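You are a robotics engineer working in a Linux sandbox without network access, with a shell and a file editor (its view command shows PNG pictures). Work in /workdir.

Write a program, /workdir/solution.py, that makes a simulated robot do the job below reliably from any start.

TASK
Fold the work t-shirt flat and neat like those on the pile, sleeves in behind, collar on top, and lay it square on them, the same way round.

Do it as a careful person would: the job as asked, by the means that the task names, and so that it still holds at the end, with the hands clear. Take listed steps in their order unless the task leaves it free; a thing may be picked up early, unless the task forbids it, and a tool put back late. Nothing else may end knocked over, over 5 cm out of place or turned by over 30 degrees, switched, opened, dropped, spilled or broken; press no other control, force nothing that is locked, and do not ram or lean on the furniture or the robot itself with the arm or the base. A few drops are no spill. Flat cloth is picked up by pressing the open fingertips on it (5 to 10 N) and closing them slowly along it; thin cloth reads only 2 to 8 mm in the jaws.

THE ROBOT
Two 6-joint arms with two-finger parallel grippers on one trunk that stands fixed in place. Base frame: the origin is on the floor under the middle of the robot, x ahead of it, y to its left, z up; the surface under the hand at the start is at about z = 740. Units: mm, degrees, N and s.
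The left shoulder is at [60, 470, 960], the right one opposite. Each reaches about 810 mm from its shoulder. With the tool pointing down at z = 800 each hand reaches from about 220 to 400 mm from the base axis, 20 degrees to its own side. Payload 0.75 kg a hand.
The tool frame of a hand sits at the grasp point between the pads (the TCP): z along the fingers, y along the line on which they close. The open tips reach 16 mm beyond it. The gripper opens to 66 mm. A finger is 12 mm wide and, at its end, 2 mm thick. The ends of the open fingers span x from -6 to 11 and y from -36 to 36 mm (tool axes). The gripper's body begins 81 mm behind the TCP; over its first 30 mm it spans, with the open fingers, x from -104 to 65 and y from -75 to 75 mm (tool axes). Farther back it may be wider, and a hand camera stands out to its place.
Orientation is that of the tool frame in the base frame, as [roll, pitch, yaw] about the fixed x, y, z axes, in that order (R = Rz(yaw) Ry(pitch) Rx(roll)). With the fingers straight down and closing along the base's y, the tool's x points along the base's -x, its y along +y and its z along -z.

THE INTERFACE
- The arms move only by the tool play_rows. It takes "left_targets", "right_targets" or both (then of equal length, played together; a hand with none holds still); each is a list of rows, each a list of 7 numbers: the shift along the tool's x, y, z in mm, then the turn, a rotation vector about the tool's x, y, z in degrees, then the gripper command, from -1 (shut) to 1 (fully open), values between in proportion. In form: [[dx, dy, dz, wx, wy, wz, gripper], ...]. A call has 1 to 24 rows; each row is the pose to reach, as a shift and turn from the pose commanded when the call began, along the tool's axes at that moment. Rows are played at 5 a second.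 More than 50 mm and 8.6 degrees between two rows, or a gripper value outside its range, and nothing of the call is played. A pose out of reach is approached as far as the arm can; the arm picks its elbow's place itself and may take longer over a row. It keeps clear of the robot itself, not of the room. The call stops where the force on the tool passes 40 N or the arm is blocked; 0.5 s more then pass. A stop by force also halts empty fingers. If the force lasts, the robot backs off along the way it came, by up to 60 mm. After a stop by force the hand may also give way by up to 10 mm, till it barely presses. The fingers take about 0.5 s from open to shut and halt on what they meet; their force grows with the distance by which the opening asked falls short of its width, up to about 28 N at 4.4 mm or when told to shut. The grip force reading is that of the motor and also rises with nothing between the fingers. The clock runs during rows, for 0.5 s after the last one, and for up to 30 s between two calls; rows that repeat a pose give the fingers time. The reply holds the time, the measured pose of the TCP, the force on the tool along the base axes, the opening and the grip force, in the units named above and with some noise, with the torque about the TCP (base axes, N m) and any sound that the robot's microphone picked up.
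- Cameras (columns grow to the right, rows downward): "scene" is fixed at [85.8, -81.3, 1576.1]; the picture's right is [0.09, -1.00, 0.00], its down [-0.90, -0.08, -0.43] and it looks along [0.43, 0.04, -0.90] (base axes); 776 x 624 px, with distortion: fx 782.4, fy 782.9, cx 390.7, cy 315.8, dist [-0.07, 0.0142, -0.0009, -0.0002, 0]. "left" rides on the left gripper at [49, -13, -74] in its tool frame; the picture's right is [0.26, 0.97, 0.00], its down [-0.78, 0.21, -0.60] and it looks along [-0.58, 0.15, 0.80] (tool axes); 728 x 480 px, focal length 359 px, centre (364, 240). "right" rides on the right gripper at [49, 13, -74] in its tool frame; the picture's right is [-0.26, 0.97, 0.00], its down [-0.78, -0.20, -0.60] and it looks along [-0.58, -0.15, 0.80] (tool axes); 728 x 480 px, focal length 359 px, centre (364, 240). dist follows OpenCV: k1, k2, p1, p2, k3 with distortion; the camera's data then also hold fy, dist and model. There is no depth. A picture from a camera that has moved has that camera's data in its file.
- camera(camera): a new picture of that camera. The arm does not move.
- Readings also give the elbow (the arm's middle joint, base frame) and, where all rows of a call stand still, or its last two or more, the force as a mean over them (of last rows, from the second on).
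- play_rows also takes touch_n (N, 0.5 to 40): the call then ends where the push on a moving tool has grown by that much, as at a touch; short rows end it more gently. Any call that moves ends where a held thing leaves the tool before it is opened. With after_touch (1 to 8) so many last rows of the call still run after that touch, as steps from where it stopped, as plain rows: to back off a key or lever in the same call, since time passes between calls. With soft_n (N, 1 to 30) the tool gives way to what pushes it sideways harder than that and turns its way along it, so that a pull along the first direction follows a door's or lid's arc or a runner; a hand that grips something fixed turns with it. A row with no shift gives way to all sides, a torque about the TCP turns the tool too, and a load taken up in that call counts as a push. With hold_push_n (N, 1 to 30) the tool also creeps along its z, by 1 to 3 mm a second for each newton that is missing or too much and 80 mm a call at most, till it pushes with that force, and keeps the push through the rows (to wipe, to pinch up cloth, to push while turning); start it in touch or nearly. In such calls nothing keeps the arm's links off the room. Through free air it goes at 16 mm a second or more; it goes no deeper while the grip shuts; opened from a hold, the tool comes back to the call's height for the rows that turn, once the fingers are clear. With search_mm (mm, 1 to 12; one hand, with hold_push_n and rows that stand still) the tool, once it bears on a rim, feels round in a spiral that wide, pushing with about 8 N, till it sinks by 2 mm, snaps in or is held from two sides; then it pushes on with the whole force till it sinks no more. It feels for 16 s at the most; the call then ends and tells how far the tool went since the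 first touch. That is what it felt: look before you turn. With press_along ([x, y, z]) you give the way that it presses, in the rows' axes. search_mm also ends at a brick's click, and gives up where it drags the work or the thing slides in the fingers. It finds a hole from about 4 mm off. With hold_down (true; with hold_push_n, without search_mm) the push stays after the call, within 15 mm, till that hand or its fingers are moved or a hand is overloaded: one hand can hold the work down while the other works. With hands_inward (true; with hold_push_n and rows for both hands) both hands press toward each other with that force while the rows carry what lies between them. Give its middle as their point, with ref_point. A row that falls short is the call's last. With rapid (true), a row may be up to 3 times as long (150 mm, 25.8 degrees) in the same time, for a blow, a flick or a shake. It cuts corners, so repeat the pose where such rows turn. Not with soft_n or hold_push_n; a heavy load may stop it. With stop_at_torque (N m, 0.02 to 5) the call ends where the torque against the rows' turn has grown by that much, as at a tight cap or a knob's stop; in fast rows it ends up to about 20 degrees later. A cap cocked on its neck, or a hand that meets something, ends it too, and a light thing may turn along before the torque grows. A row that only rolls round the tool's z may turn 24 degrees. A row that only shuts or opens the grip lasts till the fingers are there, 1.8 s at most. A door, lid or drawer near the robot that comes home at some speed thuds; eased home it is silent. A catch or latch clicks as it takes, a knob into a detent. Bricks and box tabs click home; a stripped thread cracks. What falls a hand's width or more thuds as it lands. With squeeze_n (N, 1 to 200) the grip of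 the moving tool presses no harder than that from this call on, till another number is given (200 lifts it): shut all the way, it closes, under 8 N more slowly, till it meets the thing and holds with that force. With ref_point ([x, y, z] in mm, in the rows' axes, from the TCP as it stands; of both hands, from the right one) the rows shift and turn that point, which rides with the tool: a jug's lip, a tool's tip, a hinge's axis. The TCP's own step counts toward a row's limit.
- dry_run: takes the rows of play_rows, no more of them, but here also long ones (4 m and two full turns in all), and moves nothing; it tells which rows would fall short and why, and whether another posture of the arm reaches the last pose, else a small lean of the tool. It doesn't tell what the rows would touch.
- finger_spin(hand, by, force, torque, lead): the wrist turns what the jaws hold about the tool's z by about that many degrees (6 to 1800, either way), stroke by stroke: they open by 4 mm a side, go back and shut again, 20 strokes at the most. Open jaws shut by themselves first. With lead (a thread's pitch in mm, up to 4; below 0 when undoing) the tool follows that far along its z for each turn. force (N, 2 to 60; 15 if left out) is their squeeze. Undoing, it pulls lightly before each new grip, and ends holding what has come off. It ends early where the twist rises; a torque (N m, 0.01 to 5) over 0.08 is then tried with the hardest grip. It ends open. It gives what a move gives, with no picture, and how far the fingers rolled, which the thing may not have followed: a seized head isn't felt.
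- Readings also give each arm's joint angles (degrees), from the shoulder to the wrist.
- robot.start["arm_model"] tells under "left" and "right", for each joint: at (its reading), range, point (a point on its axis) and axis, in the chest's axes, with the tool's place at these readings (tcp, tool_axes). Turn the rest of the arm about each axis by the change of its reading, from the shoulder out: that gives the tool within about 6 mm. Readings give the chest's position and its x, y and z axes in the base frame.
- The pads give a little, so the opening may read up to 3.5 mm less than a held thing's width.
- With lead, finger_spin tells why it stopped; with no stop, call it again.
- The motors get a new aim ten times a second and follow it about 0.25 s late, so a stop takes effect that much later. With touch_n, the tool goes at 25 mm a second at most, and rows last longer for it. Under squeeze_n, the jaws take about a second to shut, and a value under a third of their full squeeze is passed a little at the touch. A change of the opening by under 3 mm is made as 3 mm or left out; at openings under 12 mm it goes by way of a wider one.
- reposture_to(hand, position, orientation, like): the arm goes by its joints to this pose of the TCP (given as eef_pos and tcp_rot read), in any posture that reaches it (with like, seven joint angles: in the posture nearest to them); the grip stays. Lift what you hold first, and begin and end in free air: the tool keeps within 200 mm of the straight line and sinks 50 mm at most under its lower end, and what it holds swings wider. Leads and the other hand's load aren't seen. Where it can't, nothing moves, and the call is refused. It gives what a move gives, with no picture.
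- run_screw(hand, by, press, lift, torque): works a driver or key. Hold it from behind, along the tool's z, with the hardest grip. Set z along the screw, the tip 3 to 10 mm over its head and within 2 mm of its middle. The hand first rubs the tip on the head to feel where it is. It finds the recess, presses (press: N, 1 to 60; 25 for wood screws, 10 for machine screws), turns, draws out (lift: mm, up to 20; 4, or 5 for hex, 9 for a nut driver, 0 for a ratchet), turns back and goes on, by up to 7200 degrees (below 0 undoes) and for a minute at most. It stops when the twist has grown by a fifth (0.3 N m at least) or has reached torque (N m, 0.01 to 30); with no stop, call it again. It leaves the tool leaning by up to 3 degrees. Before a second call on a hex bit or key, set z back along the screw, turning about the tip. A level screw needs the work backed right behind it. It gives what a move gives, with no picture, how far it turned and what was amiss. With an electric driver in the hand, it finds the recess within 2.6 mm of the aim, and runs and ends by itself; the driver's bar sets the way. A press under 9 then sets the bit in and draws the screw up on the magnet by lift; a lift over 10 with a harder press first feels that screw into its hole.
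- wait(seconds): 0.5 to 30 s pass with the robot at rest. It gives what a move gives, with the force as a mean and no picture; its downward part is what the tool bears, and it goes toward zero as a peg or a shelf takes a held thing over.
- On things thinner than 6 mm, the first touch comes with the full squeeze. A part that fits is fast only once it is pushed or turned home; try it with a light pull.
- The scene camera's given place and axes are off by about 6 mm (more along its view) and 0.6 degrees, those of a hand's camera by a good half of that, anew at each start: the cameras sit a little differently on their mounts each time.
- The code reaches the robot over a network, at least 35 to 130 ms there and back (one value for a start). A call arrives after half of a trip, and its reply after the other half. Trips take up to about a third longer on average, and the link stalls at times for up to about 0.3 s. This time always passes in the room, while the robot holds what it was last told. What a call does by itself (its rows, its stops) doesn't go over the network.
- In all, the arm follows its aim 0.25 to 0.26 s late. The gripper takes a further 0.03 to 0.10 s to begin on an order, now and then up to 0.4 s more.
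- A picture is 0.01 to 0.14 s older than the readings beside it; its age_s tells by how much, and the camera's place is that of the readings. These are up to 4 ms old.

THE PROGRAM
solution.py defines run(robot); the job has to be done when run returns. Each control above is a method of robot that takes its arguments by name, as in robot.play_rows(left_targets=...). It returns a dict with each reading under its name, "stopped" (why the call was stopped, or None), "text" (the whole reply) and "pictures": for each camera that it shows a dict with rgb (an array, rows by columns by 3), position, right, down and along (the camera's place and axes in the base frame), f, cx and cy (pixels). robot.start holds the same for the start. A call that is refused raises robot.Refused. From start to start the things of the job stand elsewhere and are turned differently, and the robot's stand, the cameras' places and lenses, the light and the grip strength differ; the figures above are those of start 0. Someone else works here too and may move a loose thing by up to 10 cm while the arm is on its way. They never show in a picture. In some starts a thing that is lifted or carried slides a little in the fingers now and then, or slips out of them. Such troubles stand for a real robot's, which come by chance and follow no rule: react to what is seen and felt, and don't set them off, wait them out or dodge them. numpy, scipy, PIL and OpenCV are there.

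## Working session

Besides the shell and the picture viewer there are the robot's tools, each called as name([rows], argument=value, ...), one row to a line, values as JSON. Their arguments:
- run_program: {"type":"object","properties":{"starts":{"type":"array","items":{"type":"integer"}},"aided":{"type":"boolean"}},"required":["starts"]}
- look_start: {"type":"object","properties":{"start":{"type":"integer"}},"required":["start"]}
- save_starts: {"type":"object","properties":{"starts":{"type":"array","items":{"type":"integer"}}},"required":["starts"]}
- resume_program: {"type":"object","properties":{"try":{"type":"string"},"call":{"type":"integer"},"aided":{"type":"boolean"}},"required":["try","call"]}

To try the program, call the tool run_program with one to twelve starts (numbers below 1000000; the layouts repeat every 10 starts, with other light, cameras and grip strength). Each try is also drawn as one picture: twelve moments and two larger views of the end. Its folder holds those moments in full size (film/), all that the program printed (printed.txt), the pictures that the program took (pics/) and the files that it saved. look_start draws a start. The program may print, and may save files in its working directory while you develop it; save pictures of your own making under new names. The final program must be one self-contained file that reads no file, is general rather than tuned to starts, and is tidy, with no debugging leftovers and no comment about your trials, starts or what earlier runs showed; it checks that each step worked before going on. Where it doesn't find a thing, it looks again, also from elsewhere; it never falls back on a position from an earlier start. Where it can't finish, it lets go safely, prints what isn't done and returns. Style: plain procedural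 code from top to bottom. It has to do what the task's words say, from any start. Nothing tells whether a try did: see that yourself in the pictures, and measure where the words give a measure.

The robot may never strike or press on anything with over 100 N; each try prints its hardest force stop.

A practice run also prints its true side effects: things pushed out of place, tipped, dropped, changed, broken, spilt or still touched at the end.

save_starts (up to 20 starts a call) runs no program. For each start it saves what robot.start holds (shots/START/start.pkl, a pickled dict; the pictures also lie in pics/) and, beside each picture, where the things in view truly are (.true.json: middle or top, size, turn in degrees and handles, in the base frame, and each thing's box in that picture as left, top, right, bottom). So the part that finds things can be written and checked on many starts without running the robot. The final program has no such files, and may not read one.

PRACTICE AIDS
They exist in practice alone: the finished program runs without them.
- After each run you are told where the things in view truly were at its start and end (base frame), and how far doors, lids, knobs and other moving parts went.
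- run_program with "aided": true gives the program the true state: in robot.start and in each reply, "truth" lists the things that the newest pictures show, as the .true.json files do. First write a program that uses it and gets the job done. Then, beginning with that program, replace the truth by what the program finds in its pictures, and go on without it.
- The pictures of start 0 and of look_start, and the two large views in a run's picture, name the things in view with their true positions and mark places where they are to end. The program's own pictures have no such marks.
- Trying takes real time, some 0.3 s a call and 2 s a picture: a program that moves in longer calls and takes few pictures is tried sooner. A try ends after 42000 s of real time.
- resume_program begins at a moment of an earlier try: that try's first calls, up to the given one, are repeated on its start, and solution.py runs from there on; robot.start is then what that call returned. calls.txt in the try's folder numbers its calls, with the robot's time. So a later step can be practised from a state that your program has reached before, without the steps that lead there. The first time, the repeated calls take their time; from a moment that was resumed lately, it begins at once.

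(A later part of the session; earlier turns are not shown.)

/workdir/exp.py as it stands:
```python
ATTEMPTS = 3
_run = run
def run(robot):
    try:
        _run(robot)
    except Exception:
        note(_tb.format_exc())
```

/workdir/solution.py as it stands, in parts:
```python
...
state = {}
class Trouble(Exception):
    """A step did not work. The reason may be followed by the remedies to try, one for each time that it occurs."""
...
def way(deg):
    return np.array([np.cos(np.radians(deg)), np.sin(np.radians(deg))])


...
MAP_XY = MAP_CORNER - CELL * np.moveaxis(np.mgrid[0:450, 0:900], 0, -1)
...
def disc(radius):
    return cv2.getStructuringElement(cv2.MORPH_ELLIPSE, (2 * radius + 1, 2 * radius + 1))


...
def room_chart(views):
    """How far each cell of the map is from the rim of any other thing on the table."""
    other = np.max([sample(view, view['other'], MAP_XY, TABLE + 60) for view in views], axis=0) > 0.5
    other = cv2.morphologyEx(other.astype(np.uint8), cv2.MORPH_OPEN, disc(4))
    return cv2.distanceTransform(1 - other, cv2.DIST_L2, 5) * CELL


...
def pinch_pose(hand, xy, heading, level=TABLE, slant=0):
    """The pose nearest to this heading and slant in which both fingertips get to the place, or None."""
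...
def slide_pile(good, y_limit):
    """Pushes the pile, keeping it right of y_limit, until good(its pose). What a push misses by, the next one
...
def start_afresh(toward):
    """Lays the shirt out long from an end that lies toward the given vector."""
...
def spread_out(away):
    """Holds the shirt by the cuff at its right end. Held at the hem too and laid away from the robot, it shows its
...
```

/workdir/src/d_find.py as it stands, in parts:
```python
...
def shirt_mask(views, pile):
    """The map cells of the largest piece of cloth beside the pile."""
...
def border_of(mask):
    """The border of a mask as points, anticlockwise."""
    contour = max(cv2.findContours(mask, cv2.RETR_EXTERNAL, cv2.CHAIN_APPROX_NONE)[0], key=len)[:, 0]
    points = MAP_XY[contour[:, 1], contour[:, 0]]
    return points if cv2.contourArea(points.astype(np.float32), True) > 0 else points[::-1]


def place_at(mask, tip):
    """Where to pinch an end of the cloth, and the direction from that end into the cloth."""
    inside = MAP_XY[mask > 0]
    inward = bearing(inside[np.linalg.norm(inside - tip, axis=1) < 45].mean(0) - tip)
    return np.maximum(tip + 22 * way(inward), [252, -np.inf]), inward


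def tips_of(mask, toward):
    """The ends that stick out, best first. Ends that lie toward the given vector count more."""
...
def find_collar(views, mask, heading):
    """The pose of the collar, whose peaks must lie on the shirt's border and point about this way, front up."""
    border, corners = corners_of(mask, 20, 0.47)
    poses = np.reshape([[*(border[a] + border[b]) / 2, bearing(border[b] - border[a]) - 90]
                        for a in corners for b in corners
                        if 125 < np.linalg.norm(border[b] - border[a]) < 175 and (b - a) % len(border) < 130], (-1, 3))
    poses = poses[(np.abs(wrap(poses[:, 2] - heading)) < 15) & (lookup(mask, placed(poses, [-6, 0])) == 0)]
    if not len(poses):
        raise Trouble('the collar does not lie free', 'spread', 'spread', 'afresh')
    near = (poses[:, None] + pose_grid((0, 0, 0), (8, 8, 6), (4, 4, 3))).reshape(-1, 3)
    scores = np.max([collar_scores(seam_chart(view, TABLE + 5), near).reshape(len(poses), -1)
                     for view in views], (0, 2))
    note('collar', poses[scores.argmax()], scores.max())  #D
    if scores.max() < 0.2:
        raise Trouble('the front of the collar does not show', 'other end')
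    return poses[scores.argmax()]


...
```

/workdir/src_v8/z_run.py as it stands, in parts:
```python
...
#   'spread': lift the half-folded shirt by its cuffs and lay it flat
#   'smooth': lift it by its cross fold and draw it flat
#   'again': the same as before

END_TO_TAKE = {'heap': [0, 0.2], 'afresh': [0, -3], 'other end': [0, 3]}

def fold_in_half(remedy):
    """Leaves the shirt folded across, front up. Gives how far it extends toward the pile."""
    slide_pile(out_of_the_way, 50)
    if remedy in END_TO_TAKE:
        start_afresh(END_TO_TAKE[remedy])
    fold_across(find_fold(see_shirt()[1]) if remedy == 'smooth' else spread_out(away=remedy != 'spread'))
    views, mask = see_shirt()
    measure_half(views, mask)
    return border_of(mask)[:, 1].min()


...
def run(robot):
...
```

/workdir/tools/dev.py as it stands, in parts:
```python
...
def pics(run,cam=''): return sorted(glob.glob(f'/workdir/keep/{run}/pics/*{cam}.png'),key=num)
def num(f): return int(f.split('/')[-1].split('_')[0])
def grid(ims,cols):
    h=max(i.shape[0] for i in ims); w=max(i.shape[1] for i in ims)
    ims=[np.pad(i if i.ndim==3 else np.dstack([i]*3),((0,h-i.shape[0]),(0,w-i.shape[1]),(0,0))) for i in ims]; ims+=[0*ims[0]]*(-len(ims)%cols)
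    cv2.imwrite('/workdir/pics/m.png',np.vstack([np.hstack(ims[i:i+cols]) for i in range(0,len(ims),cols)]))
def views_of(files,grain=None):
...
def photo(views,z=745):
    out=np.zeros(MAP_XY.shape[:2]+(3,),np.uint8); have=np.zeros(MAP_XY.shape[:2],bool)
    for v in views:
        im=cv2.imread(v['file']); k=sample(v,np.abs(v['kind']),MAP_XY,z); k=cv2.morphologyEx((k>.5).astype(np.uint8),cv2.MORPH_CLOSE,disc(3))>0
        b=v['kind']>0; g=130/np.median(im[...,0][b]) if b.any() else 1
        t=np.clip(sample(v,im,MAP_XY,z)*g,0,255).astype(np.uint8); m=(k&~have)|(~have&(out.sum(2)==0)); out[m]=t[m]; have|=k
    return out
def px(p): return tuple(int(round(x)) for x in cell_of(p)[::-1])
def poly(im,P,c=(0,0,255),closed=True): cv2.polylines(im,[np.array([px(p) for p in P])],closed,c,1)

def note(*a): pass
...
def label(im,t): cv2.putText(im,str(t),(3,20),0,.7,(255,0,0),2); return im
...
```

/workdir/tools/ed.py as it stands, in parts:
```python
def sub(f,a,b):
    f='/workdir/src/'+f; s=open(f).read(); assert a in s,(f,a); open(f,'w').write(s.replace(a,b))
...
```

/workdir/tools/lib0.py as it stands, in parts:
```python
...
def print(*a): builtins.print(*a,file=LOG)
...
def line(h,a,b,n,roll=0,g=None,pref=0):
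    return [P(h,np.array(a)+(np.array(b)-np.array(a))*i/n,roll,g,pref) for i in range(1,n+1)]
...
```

View /workdir/pics/m.png

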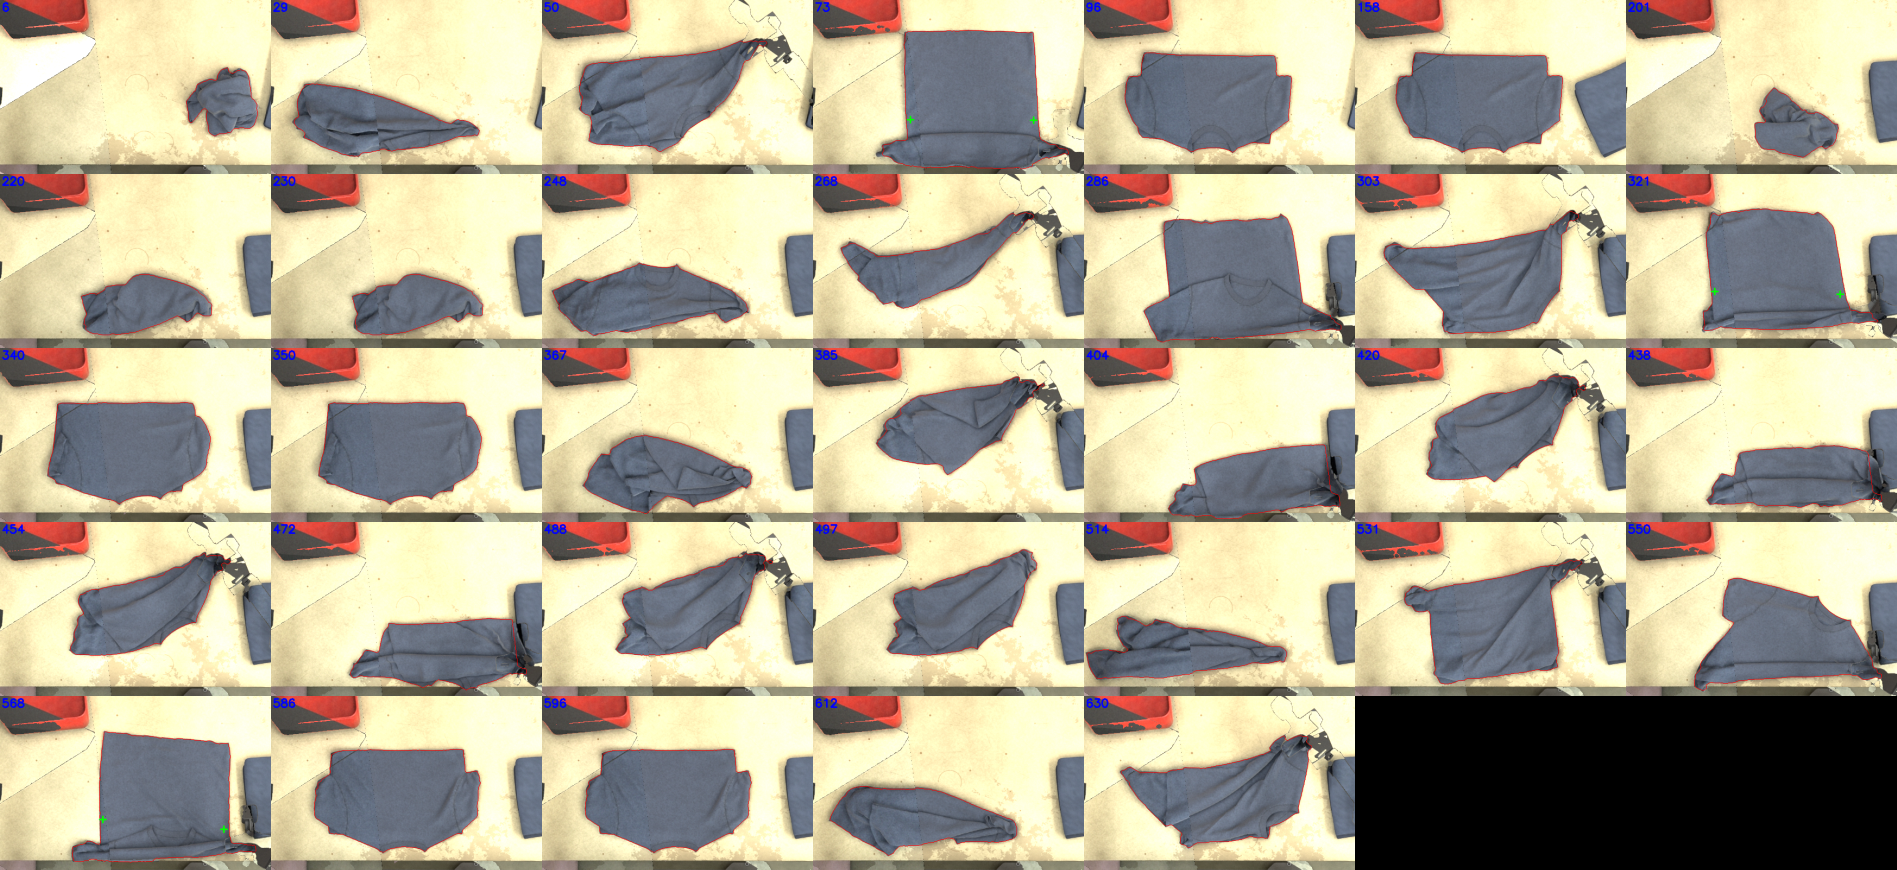

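```bash
cd /workdir && ls runs/063_start163 keep/063_start163; sed -n 158,200p runs/063_start163/calls.txt | cut -c1-260; python3 tools/plain.py 063_start163 7 625 1400 | sed 's/np.float64//g' | tr '\n' ' ' | sed 's/--- /\n/g' | cut -c1-220
```

```text
keep/063_start163:
grain.pk
pics

runs/063_start163:
calls.txt
film
film.png
pics
printed.txt
solution.py
158 265.7 s play_rows
159 267.5 s play_rows
160 269.2 s play_rows
161 272.0 s play_rows
162 284.6 s play_rows
163 286.0 s play_rows
164 286.1 s camera
165 288.1 s play_rows
166 291.3 s play_rows
167 292.6 s play_rows
168 295.1 s play_rows
169 295.1 s camera
170 295.3 s camera
171 295.8 s camera
172 297.6 s play_rows
173 297.6 s camera
174 297.8 s camera
175 298.3 s camera
176 300.4 s play_rows
177 300.5 s camera
178 303.3 s play_rows
179 304.7 s play_rows
180 304.9 s camera
181 306.5 s play_rows
182 308.1 s play_rows
183 308.9 s play_rows
184 311.3 s play_rows
185 312.1 s play_rows
186 317.5 s play_rows
187 320.1 s play_rows
188 325.3 s play_rows
189 327.1 s play_rows
190 330.5 s play_rows
191 330.6 s camera
192 330.8 s camera
193 331.2 s camera
194 333.4 s play_rows
195 333.5 s camera
196 335.9 s play_rows
197 337.9 s play_rows
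198 339.9 s play_rows
199 342.2 s play_rows
200 344.1 s play_rows

666 ('the collar does not lie free', 'spread', 'spread', 'afresh') 
676 ('the collar does not lie free', 'spread', 'spread', 'afresh') 
696 
714 
730 
748 
770 ('the shirt is not folded straight across', 'spread', 'afresh') 
788 ('the collar does not lie free', 'spread', 'spread', 'afresh') 
806 waist [642.7   0.    8.4] [] 324.0 506.17224871521364 
824 
840 
857 
873 
891 
909 waist [686.1   0.   -3.2] [(428.63802123964604), (397.93035158797886)] 332.16527987698987 445.7730491471278 
926 collar [ 260.  201. -177.] 0.15507609111397597 ('the front of the collar does not show', 'other end') 
936 collar [ 259.   200.  -176.2] 0.14659150990363648 ('the front of the collar does not show', 'other end') 
953 ('the shirt is not folded straight across', 'spread', 'afresh') 
963 ('the shirt is not folded straight across', 'spread', 'afresh') 
980 ('the collar does not lie free', 'spread', 'spread', 'afresh') 
998 
1016 
1033 
1048 
1065 waist [684.6   0.   -1.7] [(416.4293462293608), (354.72091061715224)] 318.685197611314 454.3094176640536 
1083 collar [ 270.   175.  -174.6] 0.1808194908436514 ('the front of the collar does not show', 'other end') 
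1093 collar [ 270.   175.  -174.6] 0.18367962473980345 ('the front of the collar does not show', 'other end') 
1110 ('the shirt is not folded straight across', 'spread', 'afresh') 
1128 
1145 
1162 
1178 
1196 
1214 
1230 
1239 ('the shirt is not folded straight across', 'spread', 'afresh') 
1256 ('the collar does not lie free', 'spread', 'spread', 'afresh') 
1273 
1290 waist [725.7   0.    2.6] [(403.5516708987147), (375.8869529427089)] 320.7012868803463 457.80373449452645 
1308 collar [ 274.   205.  -176.9] 0.17981198927081837 ('the front of the collar does not show', 'other end') 
```

View /workdir/pics/m.png

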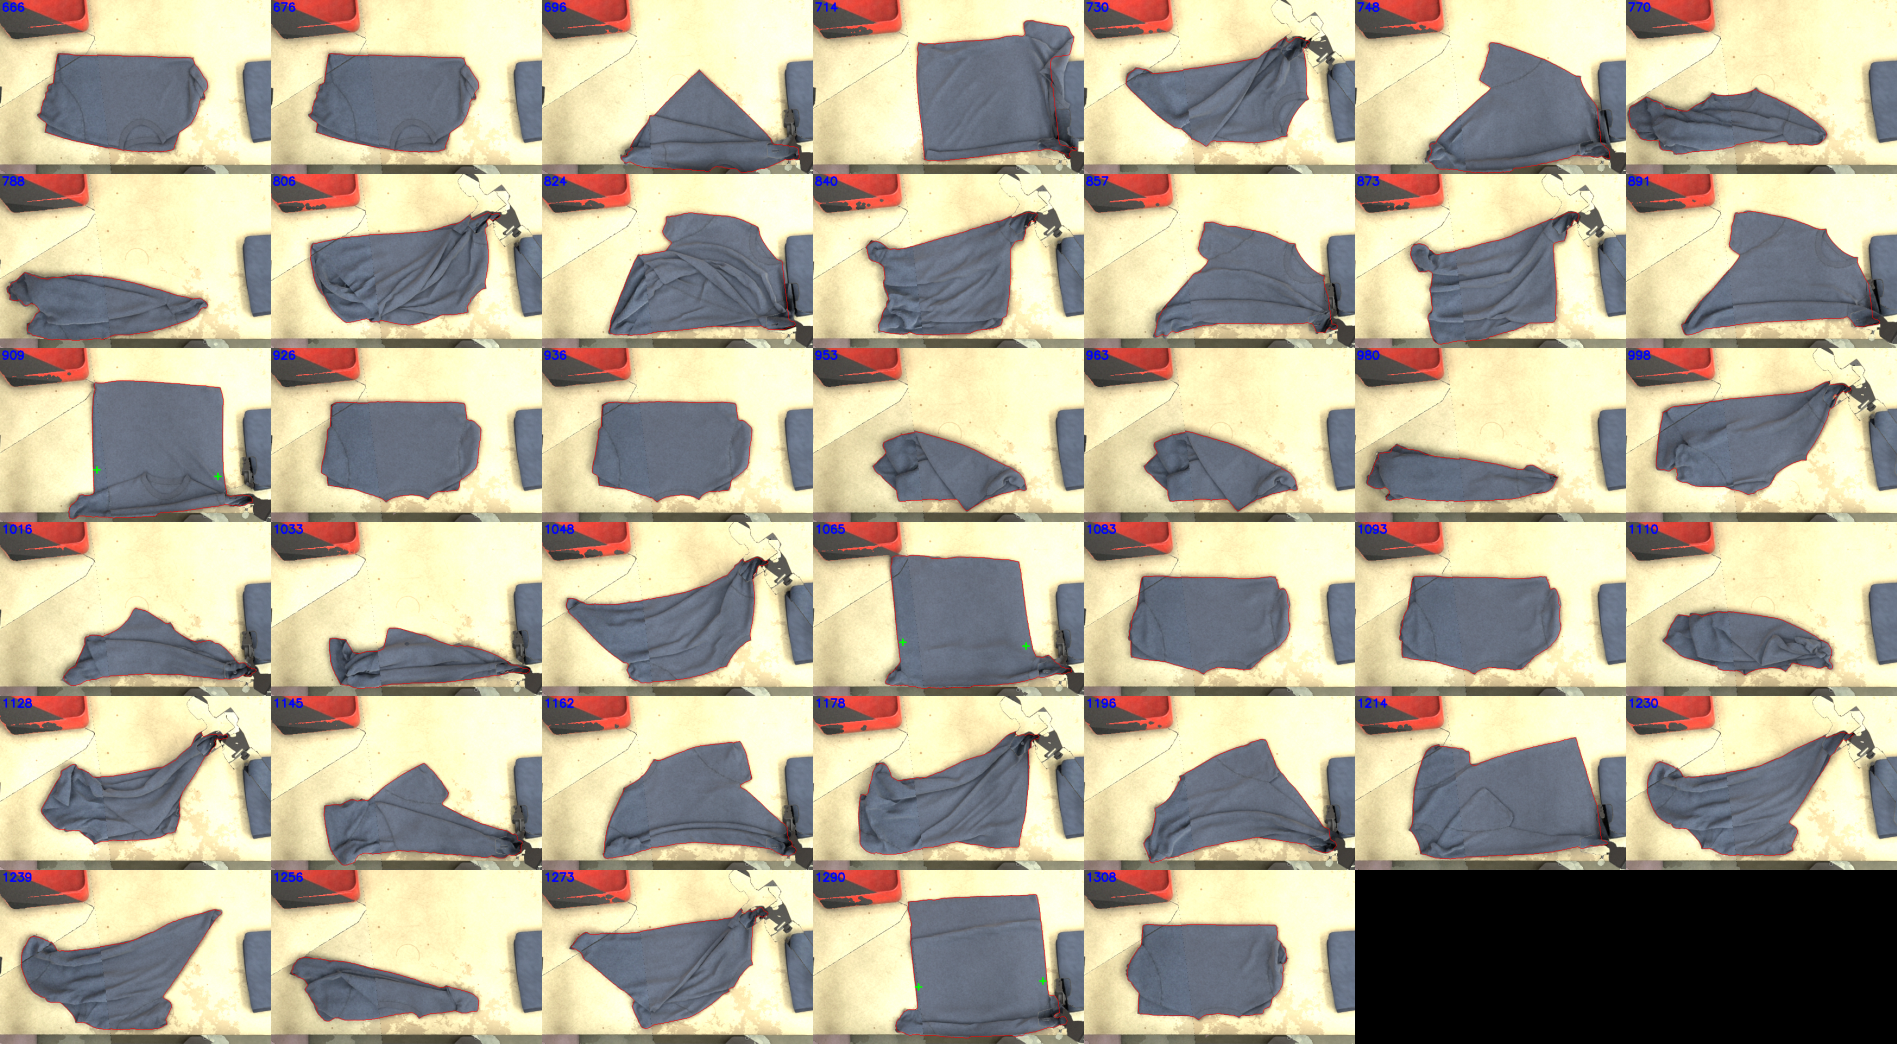

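```bash
cd /workdir && sed -n 128,162p runs/063_start163/calls.txt | tr '\n' ';'; echo; ls keep/063_start163/pics | grep png | awk -F_ '$1>=156 && $1<=203' | sort -n | tr '\n' ' '; echo; ls runs/063_start163/film; echo; grep -n camera runs/063_start156/calls.txt | tail -45 | tr '\n' ';'; sed -n 108,150p runs/063_start156/calls.txt | tr '\n' ';'; cat tools/hooks.py; cat tools/mk.py
```

```text
128 218.9 s play_rows;129 223.2 s play_rows;130 223.3 s camera;131 223.4 s camera;132 223.9 s camera;133 225.7 s play_rows;134 225.8 s camera;135 226.0 s camera;136 226.4 s camera;137 228.6 s play_rows;138 228.7 s camera;139 233.6 s play_rows;140 234.8 s play_rows;141 234.9 s camera;142 235.2 s camera;143 237.5 s play_rows;144 239.1 s play_rows;145 240.5 s play_rows;146 240.6 s camera;147 241.0 s camera;148 242.7 s play_rows;149 244.2 s play_rows;150 244.9 s play_rows;151 247.3 s play_rows;152 248.1 s play_rows;153 249.7 s play_rows;154 254.8 s play_rows;155 256.8 s play_rows;156 259.8 s play_rows;157 262.1 s play_rows;158 265.7 s play_rows;159 267.5 s play_rows;160 269.2 s play_rows;161 272.0 s play_rows;162 284.6 s play_rows;
156_right.png 158_scene.png 159_left.png 160_right.png 162_left.png 165_left.png 166_right.png 171_left.png 172_right.png 192_right.png 197_scene.png 198_left.png 199_right.png 201_scene.png 202_left.png 203_right.png 
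00_0s.png
01_200s.png
02_659s.png
03_990s.png
04_1220s.png
05_1588s.png
06_1697s.png
07_1862s.png
08_1982s.png
09_2088s.png
10_2267s.png
11_2283s.png

49:49 76.2 s camera;51:51 78.0 s camera;62:62 101.3 s camera;63:63 101.5 s camera;65:65 103.5 s camera;69:69 111.0 s camera;70:70 111.3 s camera;80:80 132.5 s camera;81:81 132.7 s camera;82:82 133.1 s camera;84:84 135.4 s camera;87:87 151.4 s camera;92:92 162.6 s camera;93:93 162.8 s camera;94:94 163.2 s camera;97:97 168.4 s camera;102:102 179.0 s camera;103:103 179.2 s camera;104:104 179.7 s camera;107:107 183.9 s camera;112:112 193.2 s camera;113:113 193.3 s camera;114:114 193.8 s camera;117:117 200.0 s camera;122:122 210.8 s camera;123:123 211.0 s camera;124:124 211.4 s camera;126:126 213.3 s camera;127:127 213.6 s camera;128:128 214.0 s camera;130:130 216.3 s camera;133:133 222.7 s camera;134:134 223.0 s camera;138:138 228.5 s camera;139:139 228.8 s camera;152:152 257.9 s camera;153:153 258.1 s camera;162:162 284.2 s camera;163:163 284.4 s camera;165:165 286.3 s camera;166:166 286.5 s camera;169:169 302.6 s camera;174:174 314.3 s camera;175:175 314.6 s camera;176:176 315.1 s camera;108 186.1 s play_rows;109 189.3 s play_rows;110 190.5 s play_rows;111 193.1 s play_rows;112 193.2 s camera;113 193.3 s camera;114 193.8 s camera;115 198.5 s play_rows;116 199.9 s play_rows;117 200.0 s camera;118 202.1 s play_rows;119 205.1 s play_rows;120 206.3 s play_rows;121 210.7 s play_rows;122 210.8 s camera;123 211.0 s camera;124 211.4 s camera;125 213.2 s play_rows;126 213.3 s camera;127 213.6 s camera;128 214.0 s camera;129 216.2 s play_rows;130 216.3 s camera;131 221.4 s play_rows;132 222.6 s play_rows;133 222.7 s camera;134 223.0 s camera;135 225.5 s play_rows;136 227.0 s play_rows;137 228.4 s play_rows;138 228.5 s camera;139 228.8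 s camera;140 230.5 s play_rows;141 231.9 s play_rows;142 234.3 s play_rows;143 235.2 s play_rows;144 236.2 s play_rows;145 241.3 s play_rows;146 243.5 s play_rows;147 245.1 s wait;148 249.9 s play_rows;149 253.4 s play_rows;150 255.3 s play_rows;

import pickle as _pickle, zlib as _zlib, base64 as _b64, traceback as _tb
_LOG = open('log.txt', 'w', buffering=1)
np.set_printoptions(suppress=True, linewidth=200, precision=1)
def note(*a): print(*[round(float(x), 2) if isinstance(x, (float, np.floating)) else x for x in a], file=_LOG)
def trace_move(rows):
    state['n'] = state.get('n', 0) + 1; r = state['reply']
    for h in rows:
        note(f" #{state['n']} t{r['time']:.1f} {h[0]}", np.round(state[h][:6]).astype(int), 'err', np.round(measured(h) - aim(h)).astype(int), 'F', np.round(r[h + '_ft_force']).astype(int), 'w', r[h + '_grip_width'], r[h + '_gripper_force'])
    if r['stopped'] or 'short' in r['text']: note('STOP', r['stopped'], [l for l in r['text'].split('\n') if 'short' in l])
def trace_picture(camera, r):
    state['n'] = state.get('n', 0) + 1
    note(f" #{state['n']} picture", camera)
    for t in r.get('truth', []):
        if t['name'] == 'work t-shirt':
            state['true_shirt'] = t
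            if camera == 'scene': note('  TRUE shirt', np.array(t['own_corners']).astype(int).tolist(), np.array(t['neck']).astype(int).tolist(), t['lies_open'], t['top_z'], 'corners', np.array(t['corners'])[:, :2].astype(int).tolist())
    T = sorted([t for t in r.get('truth', []) if t['name'].startswith('folded')], key=lambda t: t['centre'][2])
    if len(T) == 2:
        state['true_pile'] = np.array([[*t['centre'][:2], t['yaw'] + 90] for t in T])
        if camera == 'right': note('  TRUE pile', *state['true_pile'])
def checkpoint(name):
    d = {k: v for k, v in state.items() if k not in ('robot', 'reply', 'room')}; d['grain'] = np.clip(np.rint(d['grain'] * 30), -127, 127).astype(np.int8)
    open(f"ck_{name}_{state['n']}.bin", 'wb').write(_zlib.compress(_pickle.dumps(d))); note('CHECKPOINT', name, state['n'])
def restore(robot):
    """picks the checkpoint whose time fits"""
    blob = _b64.b64decode(min(RESUME, key=lambda r: abs(r[0] - robot.start['time']))[1])
    state.update(_pickle.loads(_zlib.decompress(blob)), robot=robot, reply=robot.start, room=np.full(MAP_XY.shape[:2], 999)); state['grain'] = state['grain'].astype(np.float32) / 30
    note('restored', state['n'], robot.start['time'])
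def report():
    if 'true_pile' not in state: return
    t = state['true_shirt']; P = state['true_pile'][1]
    note('REPORT corners', relative(P, np.array(t['corners'])[:, :2]).astype(int).tolist(), 'neck', relative(P, t['neck'][:2]), 'own', relative(P, np.array(t['own_corners'])[:, :2]).astype(int).tolist(), 'top', t['top_z'])
# mk.py final | mk.py dev | mk.py exp.py [run:checkpoint ...]
import sys,glob,re,base64
src=''.join(open(f).read() for f in sorted(glob.glob('/workdir/src/*.py')))
if sys.argv[1]=='final':
    out=''.join(l for l in src.splitlines(True) if not l.rstrip().endswith('#D'))
else:
    out=src+open('/workdir/tools/hooks.py').read()
    if sys.argv[1]!='dev':
        out+='RESUME=[]\n'
        for a in sys.argv[2:]:
            run,ck=a.split(':'); f=max(glob.glob(f'/workdir/runs/{run}/ck_{ck}*.bin'),key=lambda f:int(f[:-4].split('_')[-1])); n=f[:-4].split('_')[-1]
            t=[float(l.split()[1]) for l in open(f'/workdir/runs/{run}/calls.txt') if l.split()[0]==n][0]; print(run,'call',n,'t',t)
            out+=f'RESUME.append(({t},{base64.b64encode(open(f,"rb").read()).decode()!r}))\n'
        out+=open(sys.argv[1]).read()
compile(out,'solution','exec')
open('/workdir/solution.py','w').write(out)
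```

```bash
cd /workdir && cp -r src src_v9 && python3 - <<'E'
exec(open('/workdir/tools/ed.py').read())
sub('d_find.py',"raise Trouble('the front of the collar does not show', 'other end')","raise Trouble('the front of the collar does not show', 'turn')")
sub('z_run.py',"""#   'smooth': lift""","""#   'turn': lay it flat, and then out long from its left cuff, which brings its other face up
#   'smooth': lift""")
sub('z_run.py',"'other end': [0, 3]}","'other end': [0, 3], 'turn': [-2, 3]}")
sub('z_run.py',"""    if remedy in END_TO_TAKE:""","""    if remedy == 'turn':
        spread_out(away=False)
    if remedy in END_TO_TAKE:""")
E
python3 tools/mk.py dev
cat > /tmp/t.py <<'E'
exec(open('/workdir/tools/dev.py').read())
from multiprocessing import Pool
S={'063_start163':[73,321,568,909,1065,1290],'062_start148':[76,206,256,799,880],'062_start151':[143,197],'062_start145':[74],'062_start149':[73],'062_start152':[84],'061_start138':[137],'060_start130':[95,150],'061_start143':[75]}
def one(run):
    F=pics(run); N={num(f):f for f in F if num(f)}
    V=views_of([N[n] for n in N if n<=4]); views_of([f for f in F if 0<num(f)<=60]); g=state['grain']; ims=[]
    state['pile']=P=np.array([430,-400,-10.])
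    for a in S[run]:
        V=views_of([N[n] for n in range(a,a+4) if n in N],g); state['room']=room_chart(V); m=shirt_mask(V,P); im=photo(V)
        tip=tips_of(m,[-2,3])[0]; p,inw=place_at(m,tip); pose=pinch_pose('left',p,inw); print(run,a,tip,p.round(),round(inw),pose and (round(pose[1]),pose[2].round()))
        poly(im,border_of(m)[::3])
        if pose: cv2.line(im,px(p+33*way(pose[1]+90)),px(p-33*way(pose[1]+90)),(0,255,0),1)
        cv2.drawMarker(im,px(p),(0,255,0),cv2.MARKER_CROSS,6,1)
        ims.append(label(cv2.resize(im[230:410,150:350],None,fx=1.8,fy=1.8),f'{run[9:]} {a}'))
    return ims
grid(sum(Pool(2).map(one,S),[]),5)
E
python3 /tmp/t.py; cp final_063.py solution.py
```

```text
062_start151 143 [218. 478.] [252. 462.] -48 (-48, array([-8.,  9.]))
062_start151 197 [256. 444.] [259. 422.] -82 (-79, array([-2., 12.]))
062_start145 74 [246. 470.] [258. 452.] -57 (-57, array([-7., 10.]))
062_start149 73 [208. 490.] [252. 470.] -63 (-63, array([-5., 11.]))
062_start152 84 [232. 490.] [252. 471.] -58 (-58, array([-6., 10.]))
061_start143 75 [200. 424.] [252. 405.] -62 (-62, array([-6., 11.]))
063_start163 73 [252. 446.] [262. 426.] -64 (-64, array([-5., 11.]))
063_start163 321 [248. 416.] [262. 399.] -50 (-50, array([-8.,  9.]))
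063_start163 568 [214. 428.] [252. 413.] -42 (-42, array([-9.,  8.]))
063_start163 909 [196. 446.] [252. 431.] -44 (-44, array([-9.,  8.]))
063_start163 1065 [226. 432.] [252. 413.] -60 (-60, array([-6., 10.]))
063_start163 1290 [228. 392.] [252. 374.] -54 (-54, array([-7., 10.]))
062_start148 76 [246. 498.] [252. 476.] -78 (-72, array([-5., 14.]))
062_start148 206 [226. 476.] [252. 456.] -66 (-66, array([-5., 11.]))
062_start148 256 [264. 482.] [267. 460.] -83 (-89, array([ 0., -0.]))
062_start148 799 [224. 492.] [252. 472.] -65 (-65, array([-5., 11.]))
062_start148 880 [248. 414.] [256. 394.] -68 (-68, array([-4., 11.]))
061_start138 137 [180. 498.] [252. 482.] -45 (-45, array([-8.,  8.]))
060_start130 95 [230. 496.] [252. 478.] -57 (-57, array([-7., 10.]))
060_start130 150 [246. 438.] [258. 420.] -55 (-55, array([-7., 10.]))
```

View /workdir/pics/m.png

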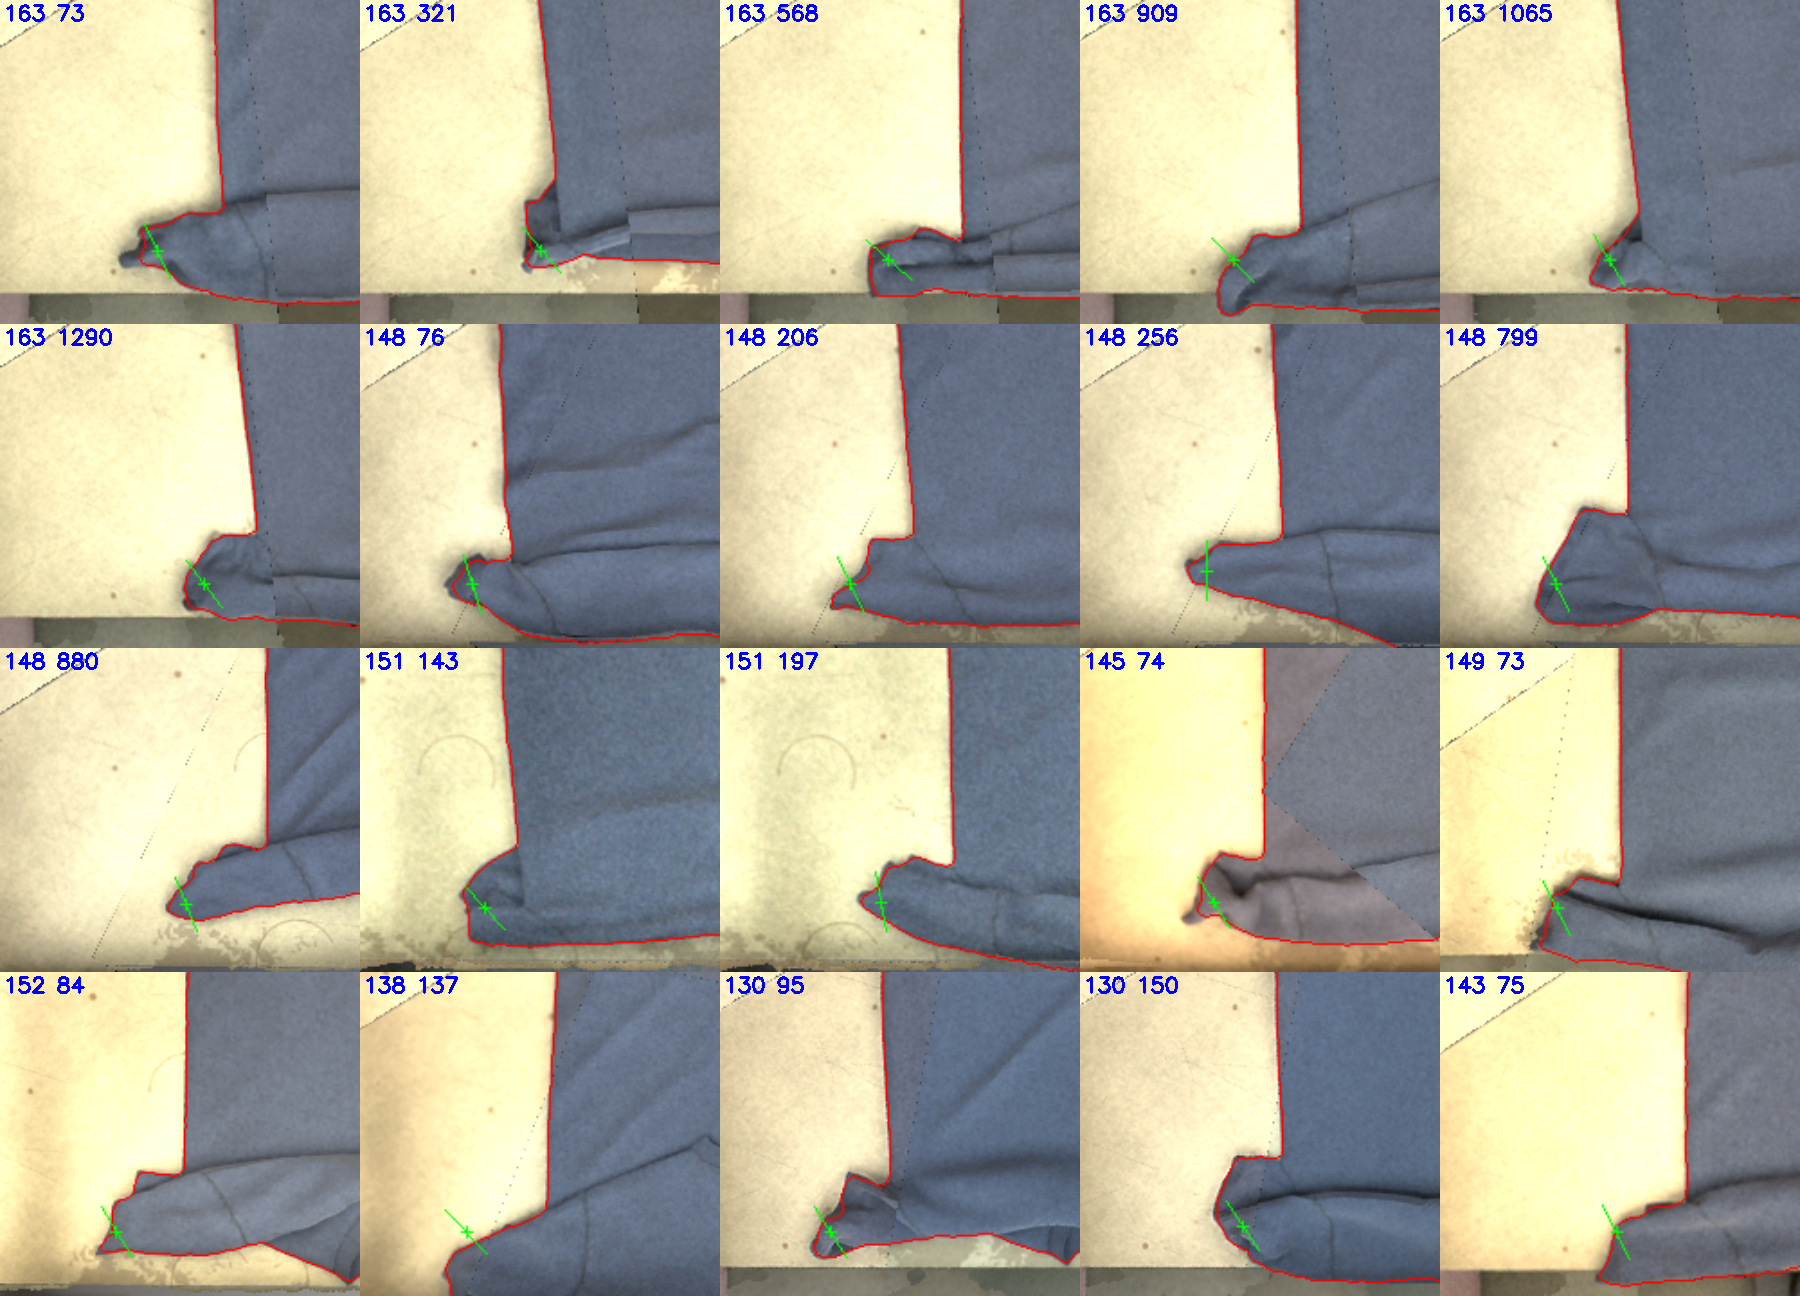

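```bash
cd /workdir && python3 - <<'E'
exec(open('/workdir/tools/ed.py').read())
sub('d_find.py','''    """Where to pinch an end of the cloth, and the direction from that end into the cloth."""''','''    """Where to pinch an end of the cloth, clear of the platform, and the direction from that end into the cloth."""''')
sub('d_find.py',"""    return np.maximum(tip + 22 * way(inward), [252, -np.inf]), inward
""","""    place = tip + 22 * way(inward)
    clear = MAP_XY[(cv2.erode(mask, disc(5)) > 0) & (MAP_XY[..., 0] >= 252)]
    if place[0] < 252 and len(clear):
        place = clear[np.linalg.norm(clear - place, axis=1).argmin()]
    return np.maximum(place, [252, -np.inf]), inward
""")
E
cat > exp_turn.py <<'E'


_fold_in_half, _play = fold_in_half, play
def fold_in_half(remedy):
    note('=== ROUND', remedy, state['reply']['time'])
    if remedy == 'heap':
        slide_pile(out_of_the_way, 50)
        start_afresh(END_TO_TAKE[remedy])
        spread_out(away=True)
        note('=== FORCED TURN', state['reply']['time'])
        END_TO_TAKE['forced'] = END_TO_TAKE['turn']; remedy = 'forced'
    out = _fold_in_half(remedy)
    note('=== HALF OK', state['reply']['time'])
    if state['reply']['time'] > 680: raise RuntimeError('practice ends: half accepted')
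    state['free_run'] = 200
    return out
def play(rows, rapid):
    if state['reply']['time'] > 780 + state.get('free_run', 0): raise RuntimeError('practice ends: time')
    return _play(rows, rapid)
def take_off_pile(): raise RuntimeError('practice ends: packet rejected')
def put_pile_back(): raise RuntimeError('practice ends: packet laid')
E
python3 tools/mk.py dev && python3 /tmp/t.py | sort | cut -c1-90; python3 tools/mk.py exp_turn.py; python3 - <<'E'
s=open('/workdir/solution.py').read()
s+='''
_run = run
def run(robot):
    if robot.start['time'] > 1:
        print(robot.start['stopped']); print(robot.start['text'][:1500]); return
    _run(robot)
'''
open('/workdir/solution.py','w').write(s)
E
```

```text
060_start130 150 [246. 438.] [258. 420.] -55 (-55, array([-7., 10.]))
060_start130 95 [230. 496.] [252. 478.] -57 (-57, array([-7., 10.]))
061_start138 137 [180. 498.] [252. 420.] -45 (-45, array([-8.,  8.]))
061_start143 75 [200. 424.] [252. 396.] -62 (-62, array([-6., 11.]))
062_start145 74 [246. 470.] [258. 452.] -57 (-57, array([-7., 10.]))
062_start148 206 [226. 476.] [252. 434.] -66 (-66, array([-5., 11.]))
062_start148 256 [264. 482.] [267. 460.] -83 (-89, array([ 0., -0.]))
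062_start148 76 [246. 498.] [252. 476.] -78 (-72, array([-5., 14.]))
062_start148 799 [224. 492.] [252. 472.] -65 (-65, array([-5., 11.]))
062_start148 880 [248. 414.] [256. 394.] -68 (-68, array([-4., 11.]))
062_start149 73 [208. 490.] [252. 466.] -63 (-63, array([-5., 11.]))
062_start151 143 [218. 478.] [252. 462.] -48 (-48, array([-8.,  9.]))
062_start151 197 [256. 444.] [259. 422.] -82 (-79, array([-2., 12.]))
062_start152 84 [232. 490.] [252. 466.] -58 (-58, array([-6., 10.]))
063_start163 1065 [226. 432.] [252. 412.] -60 (-60, array([-6., 10.]))
063_start163 1290 [228. 392.] [252. 374.] -54 (-54, array([-7., 10.]))
063_start163 321 [248. 416.] [262. 399.] -50 (-50, array([-8.,  9.]))
063_start163 568 [214. 428.] [252. 414.] -42 (-42, array([-9.,  8.]))
063_start163 73 [252. 446.] [262. 426.] -64 (-64, array([-5., 11.]))
063_start163 909 [196. 446.] [252. 412.] -44 (-44, array([-9.,  8.]))
```

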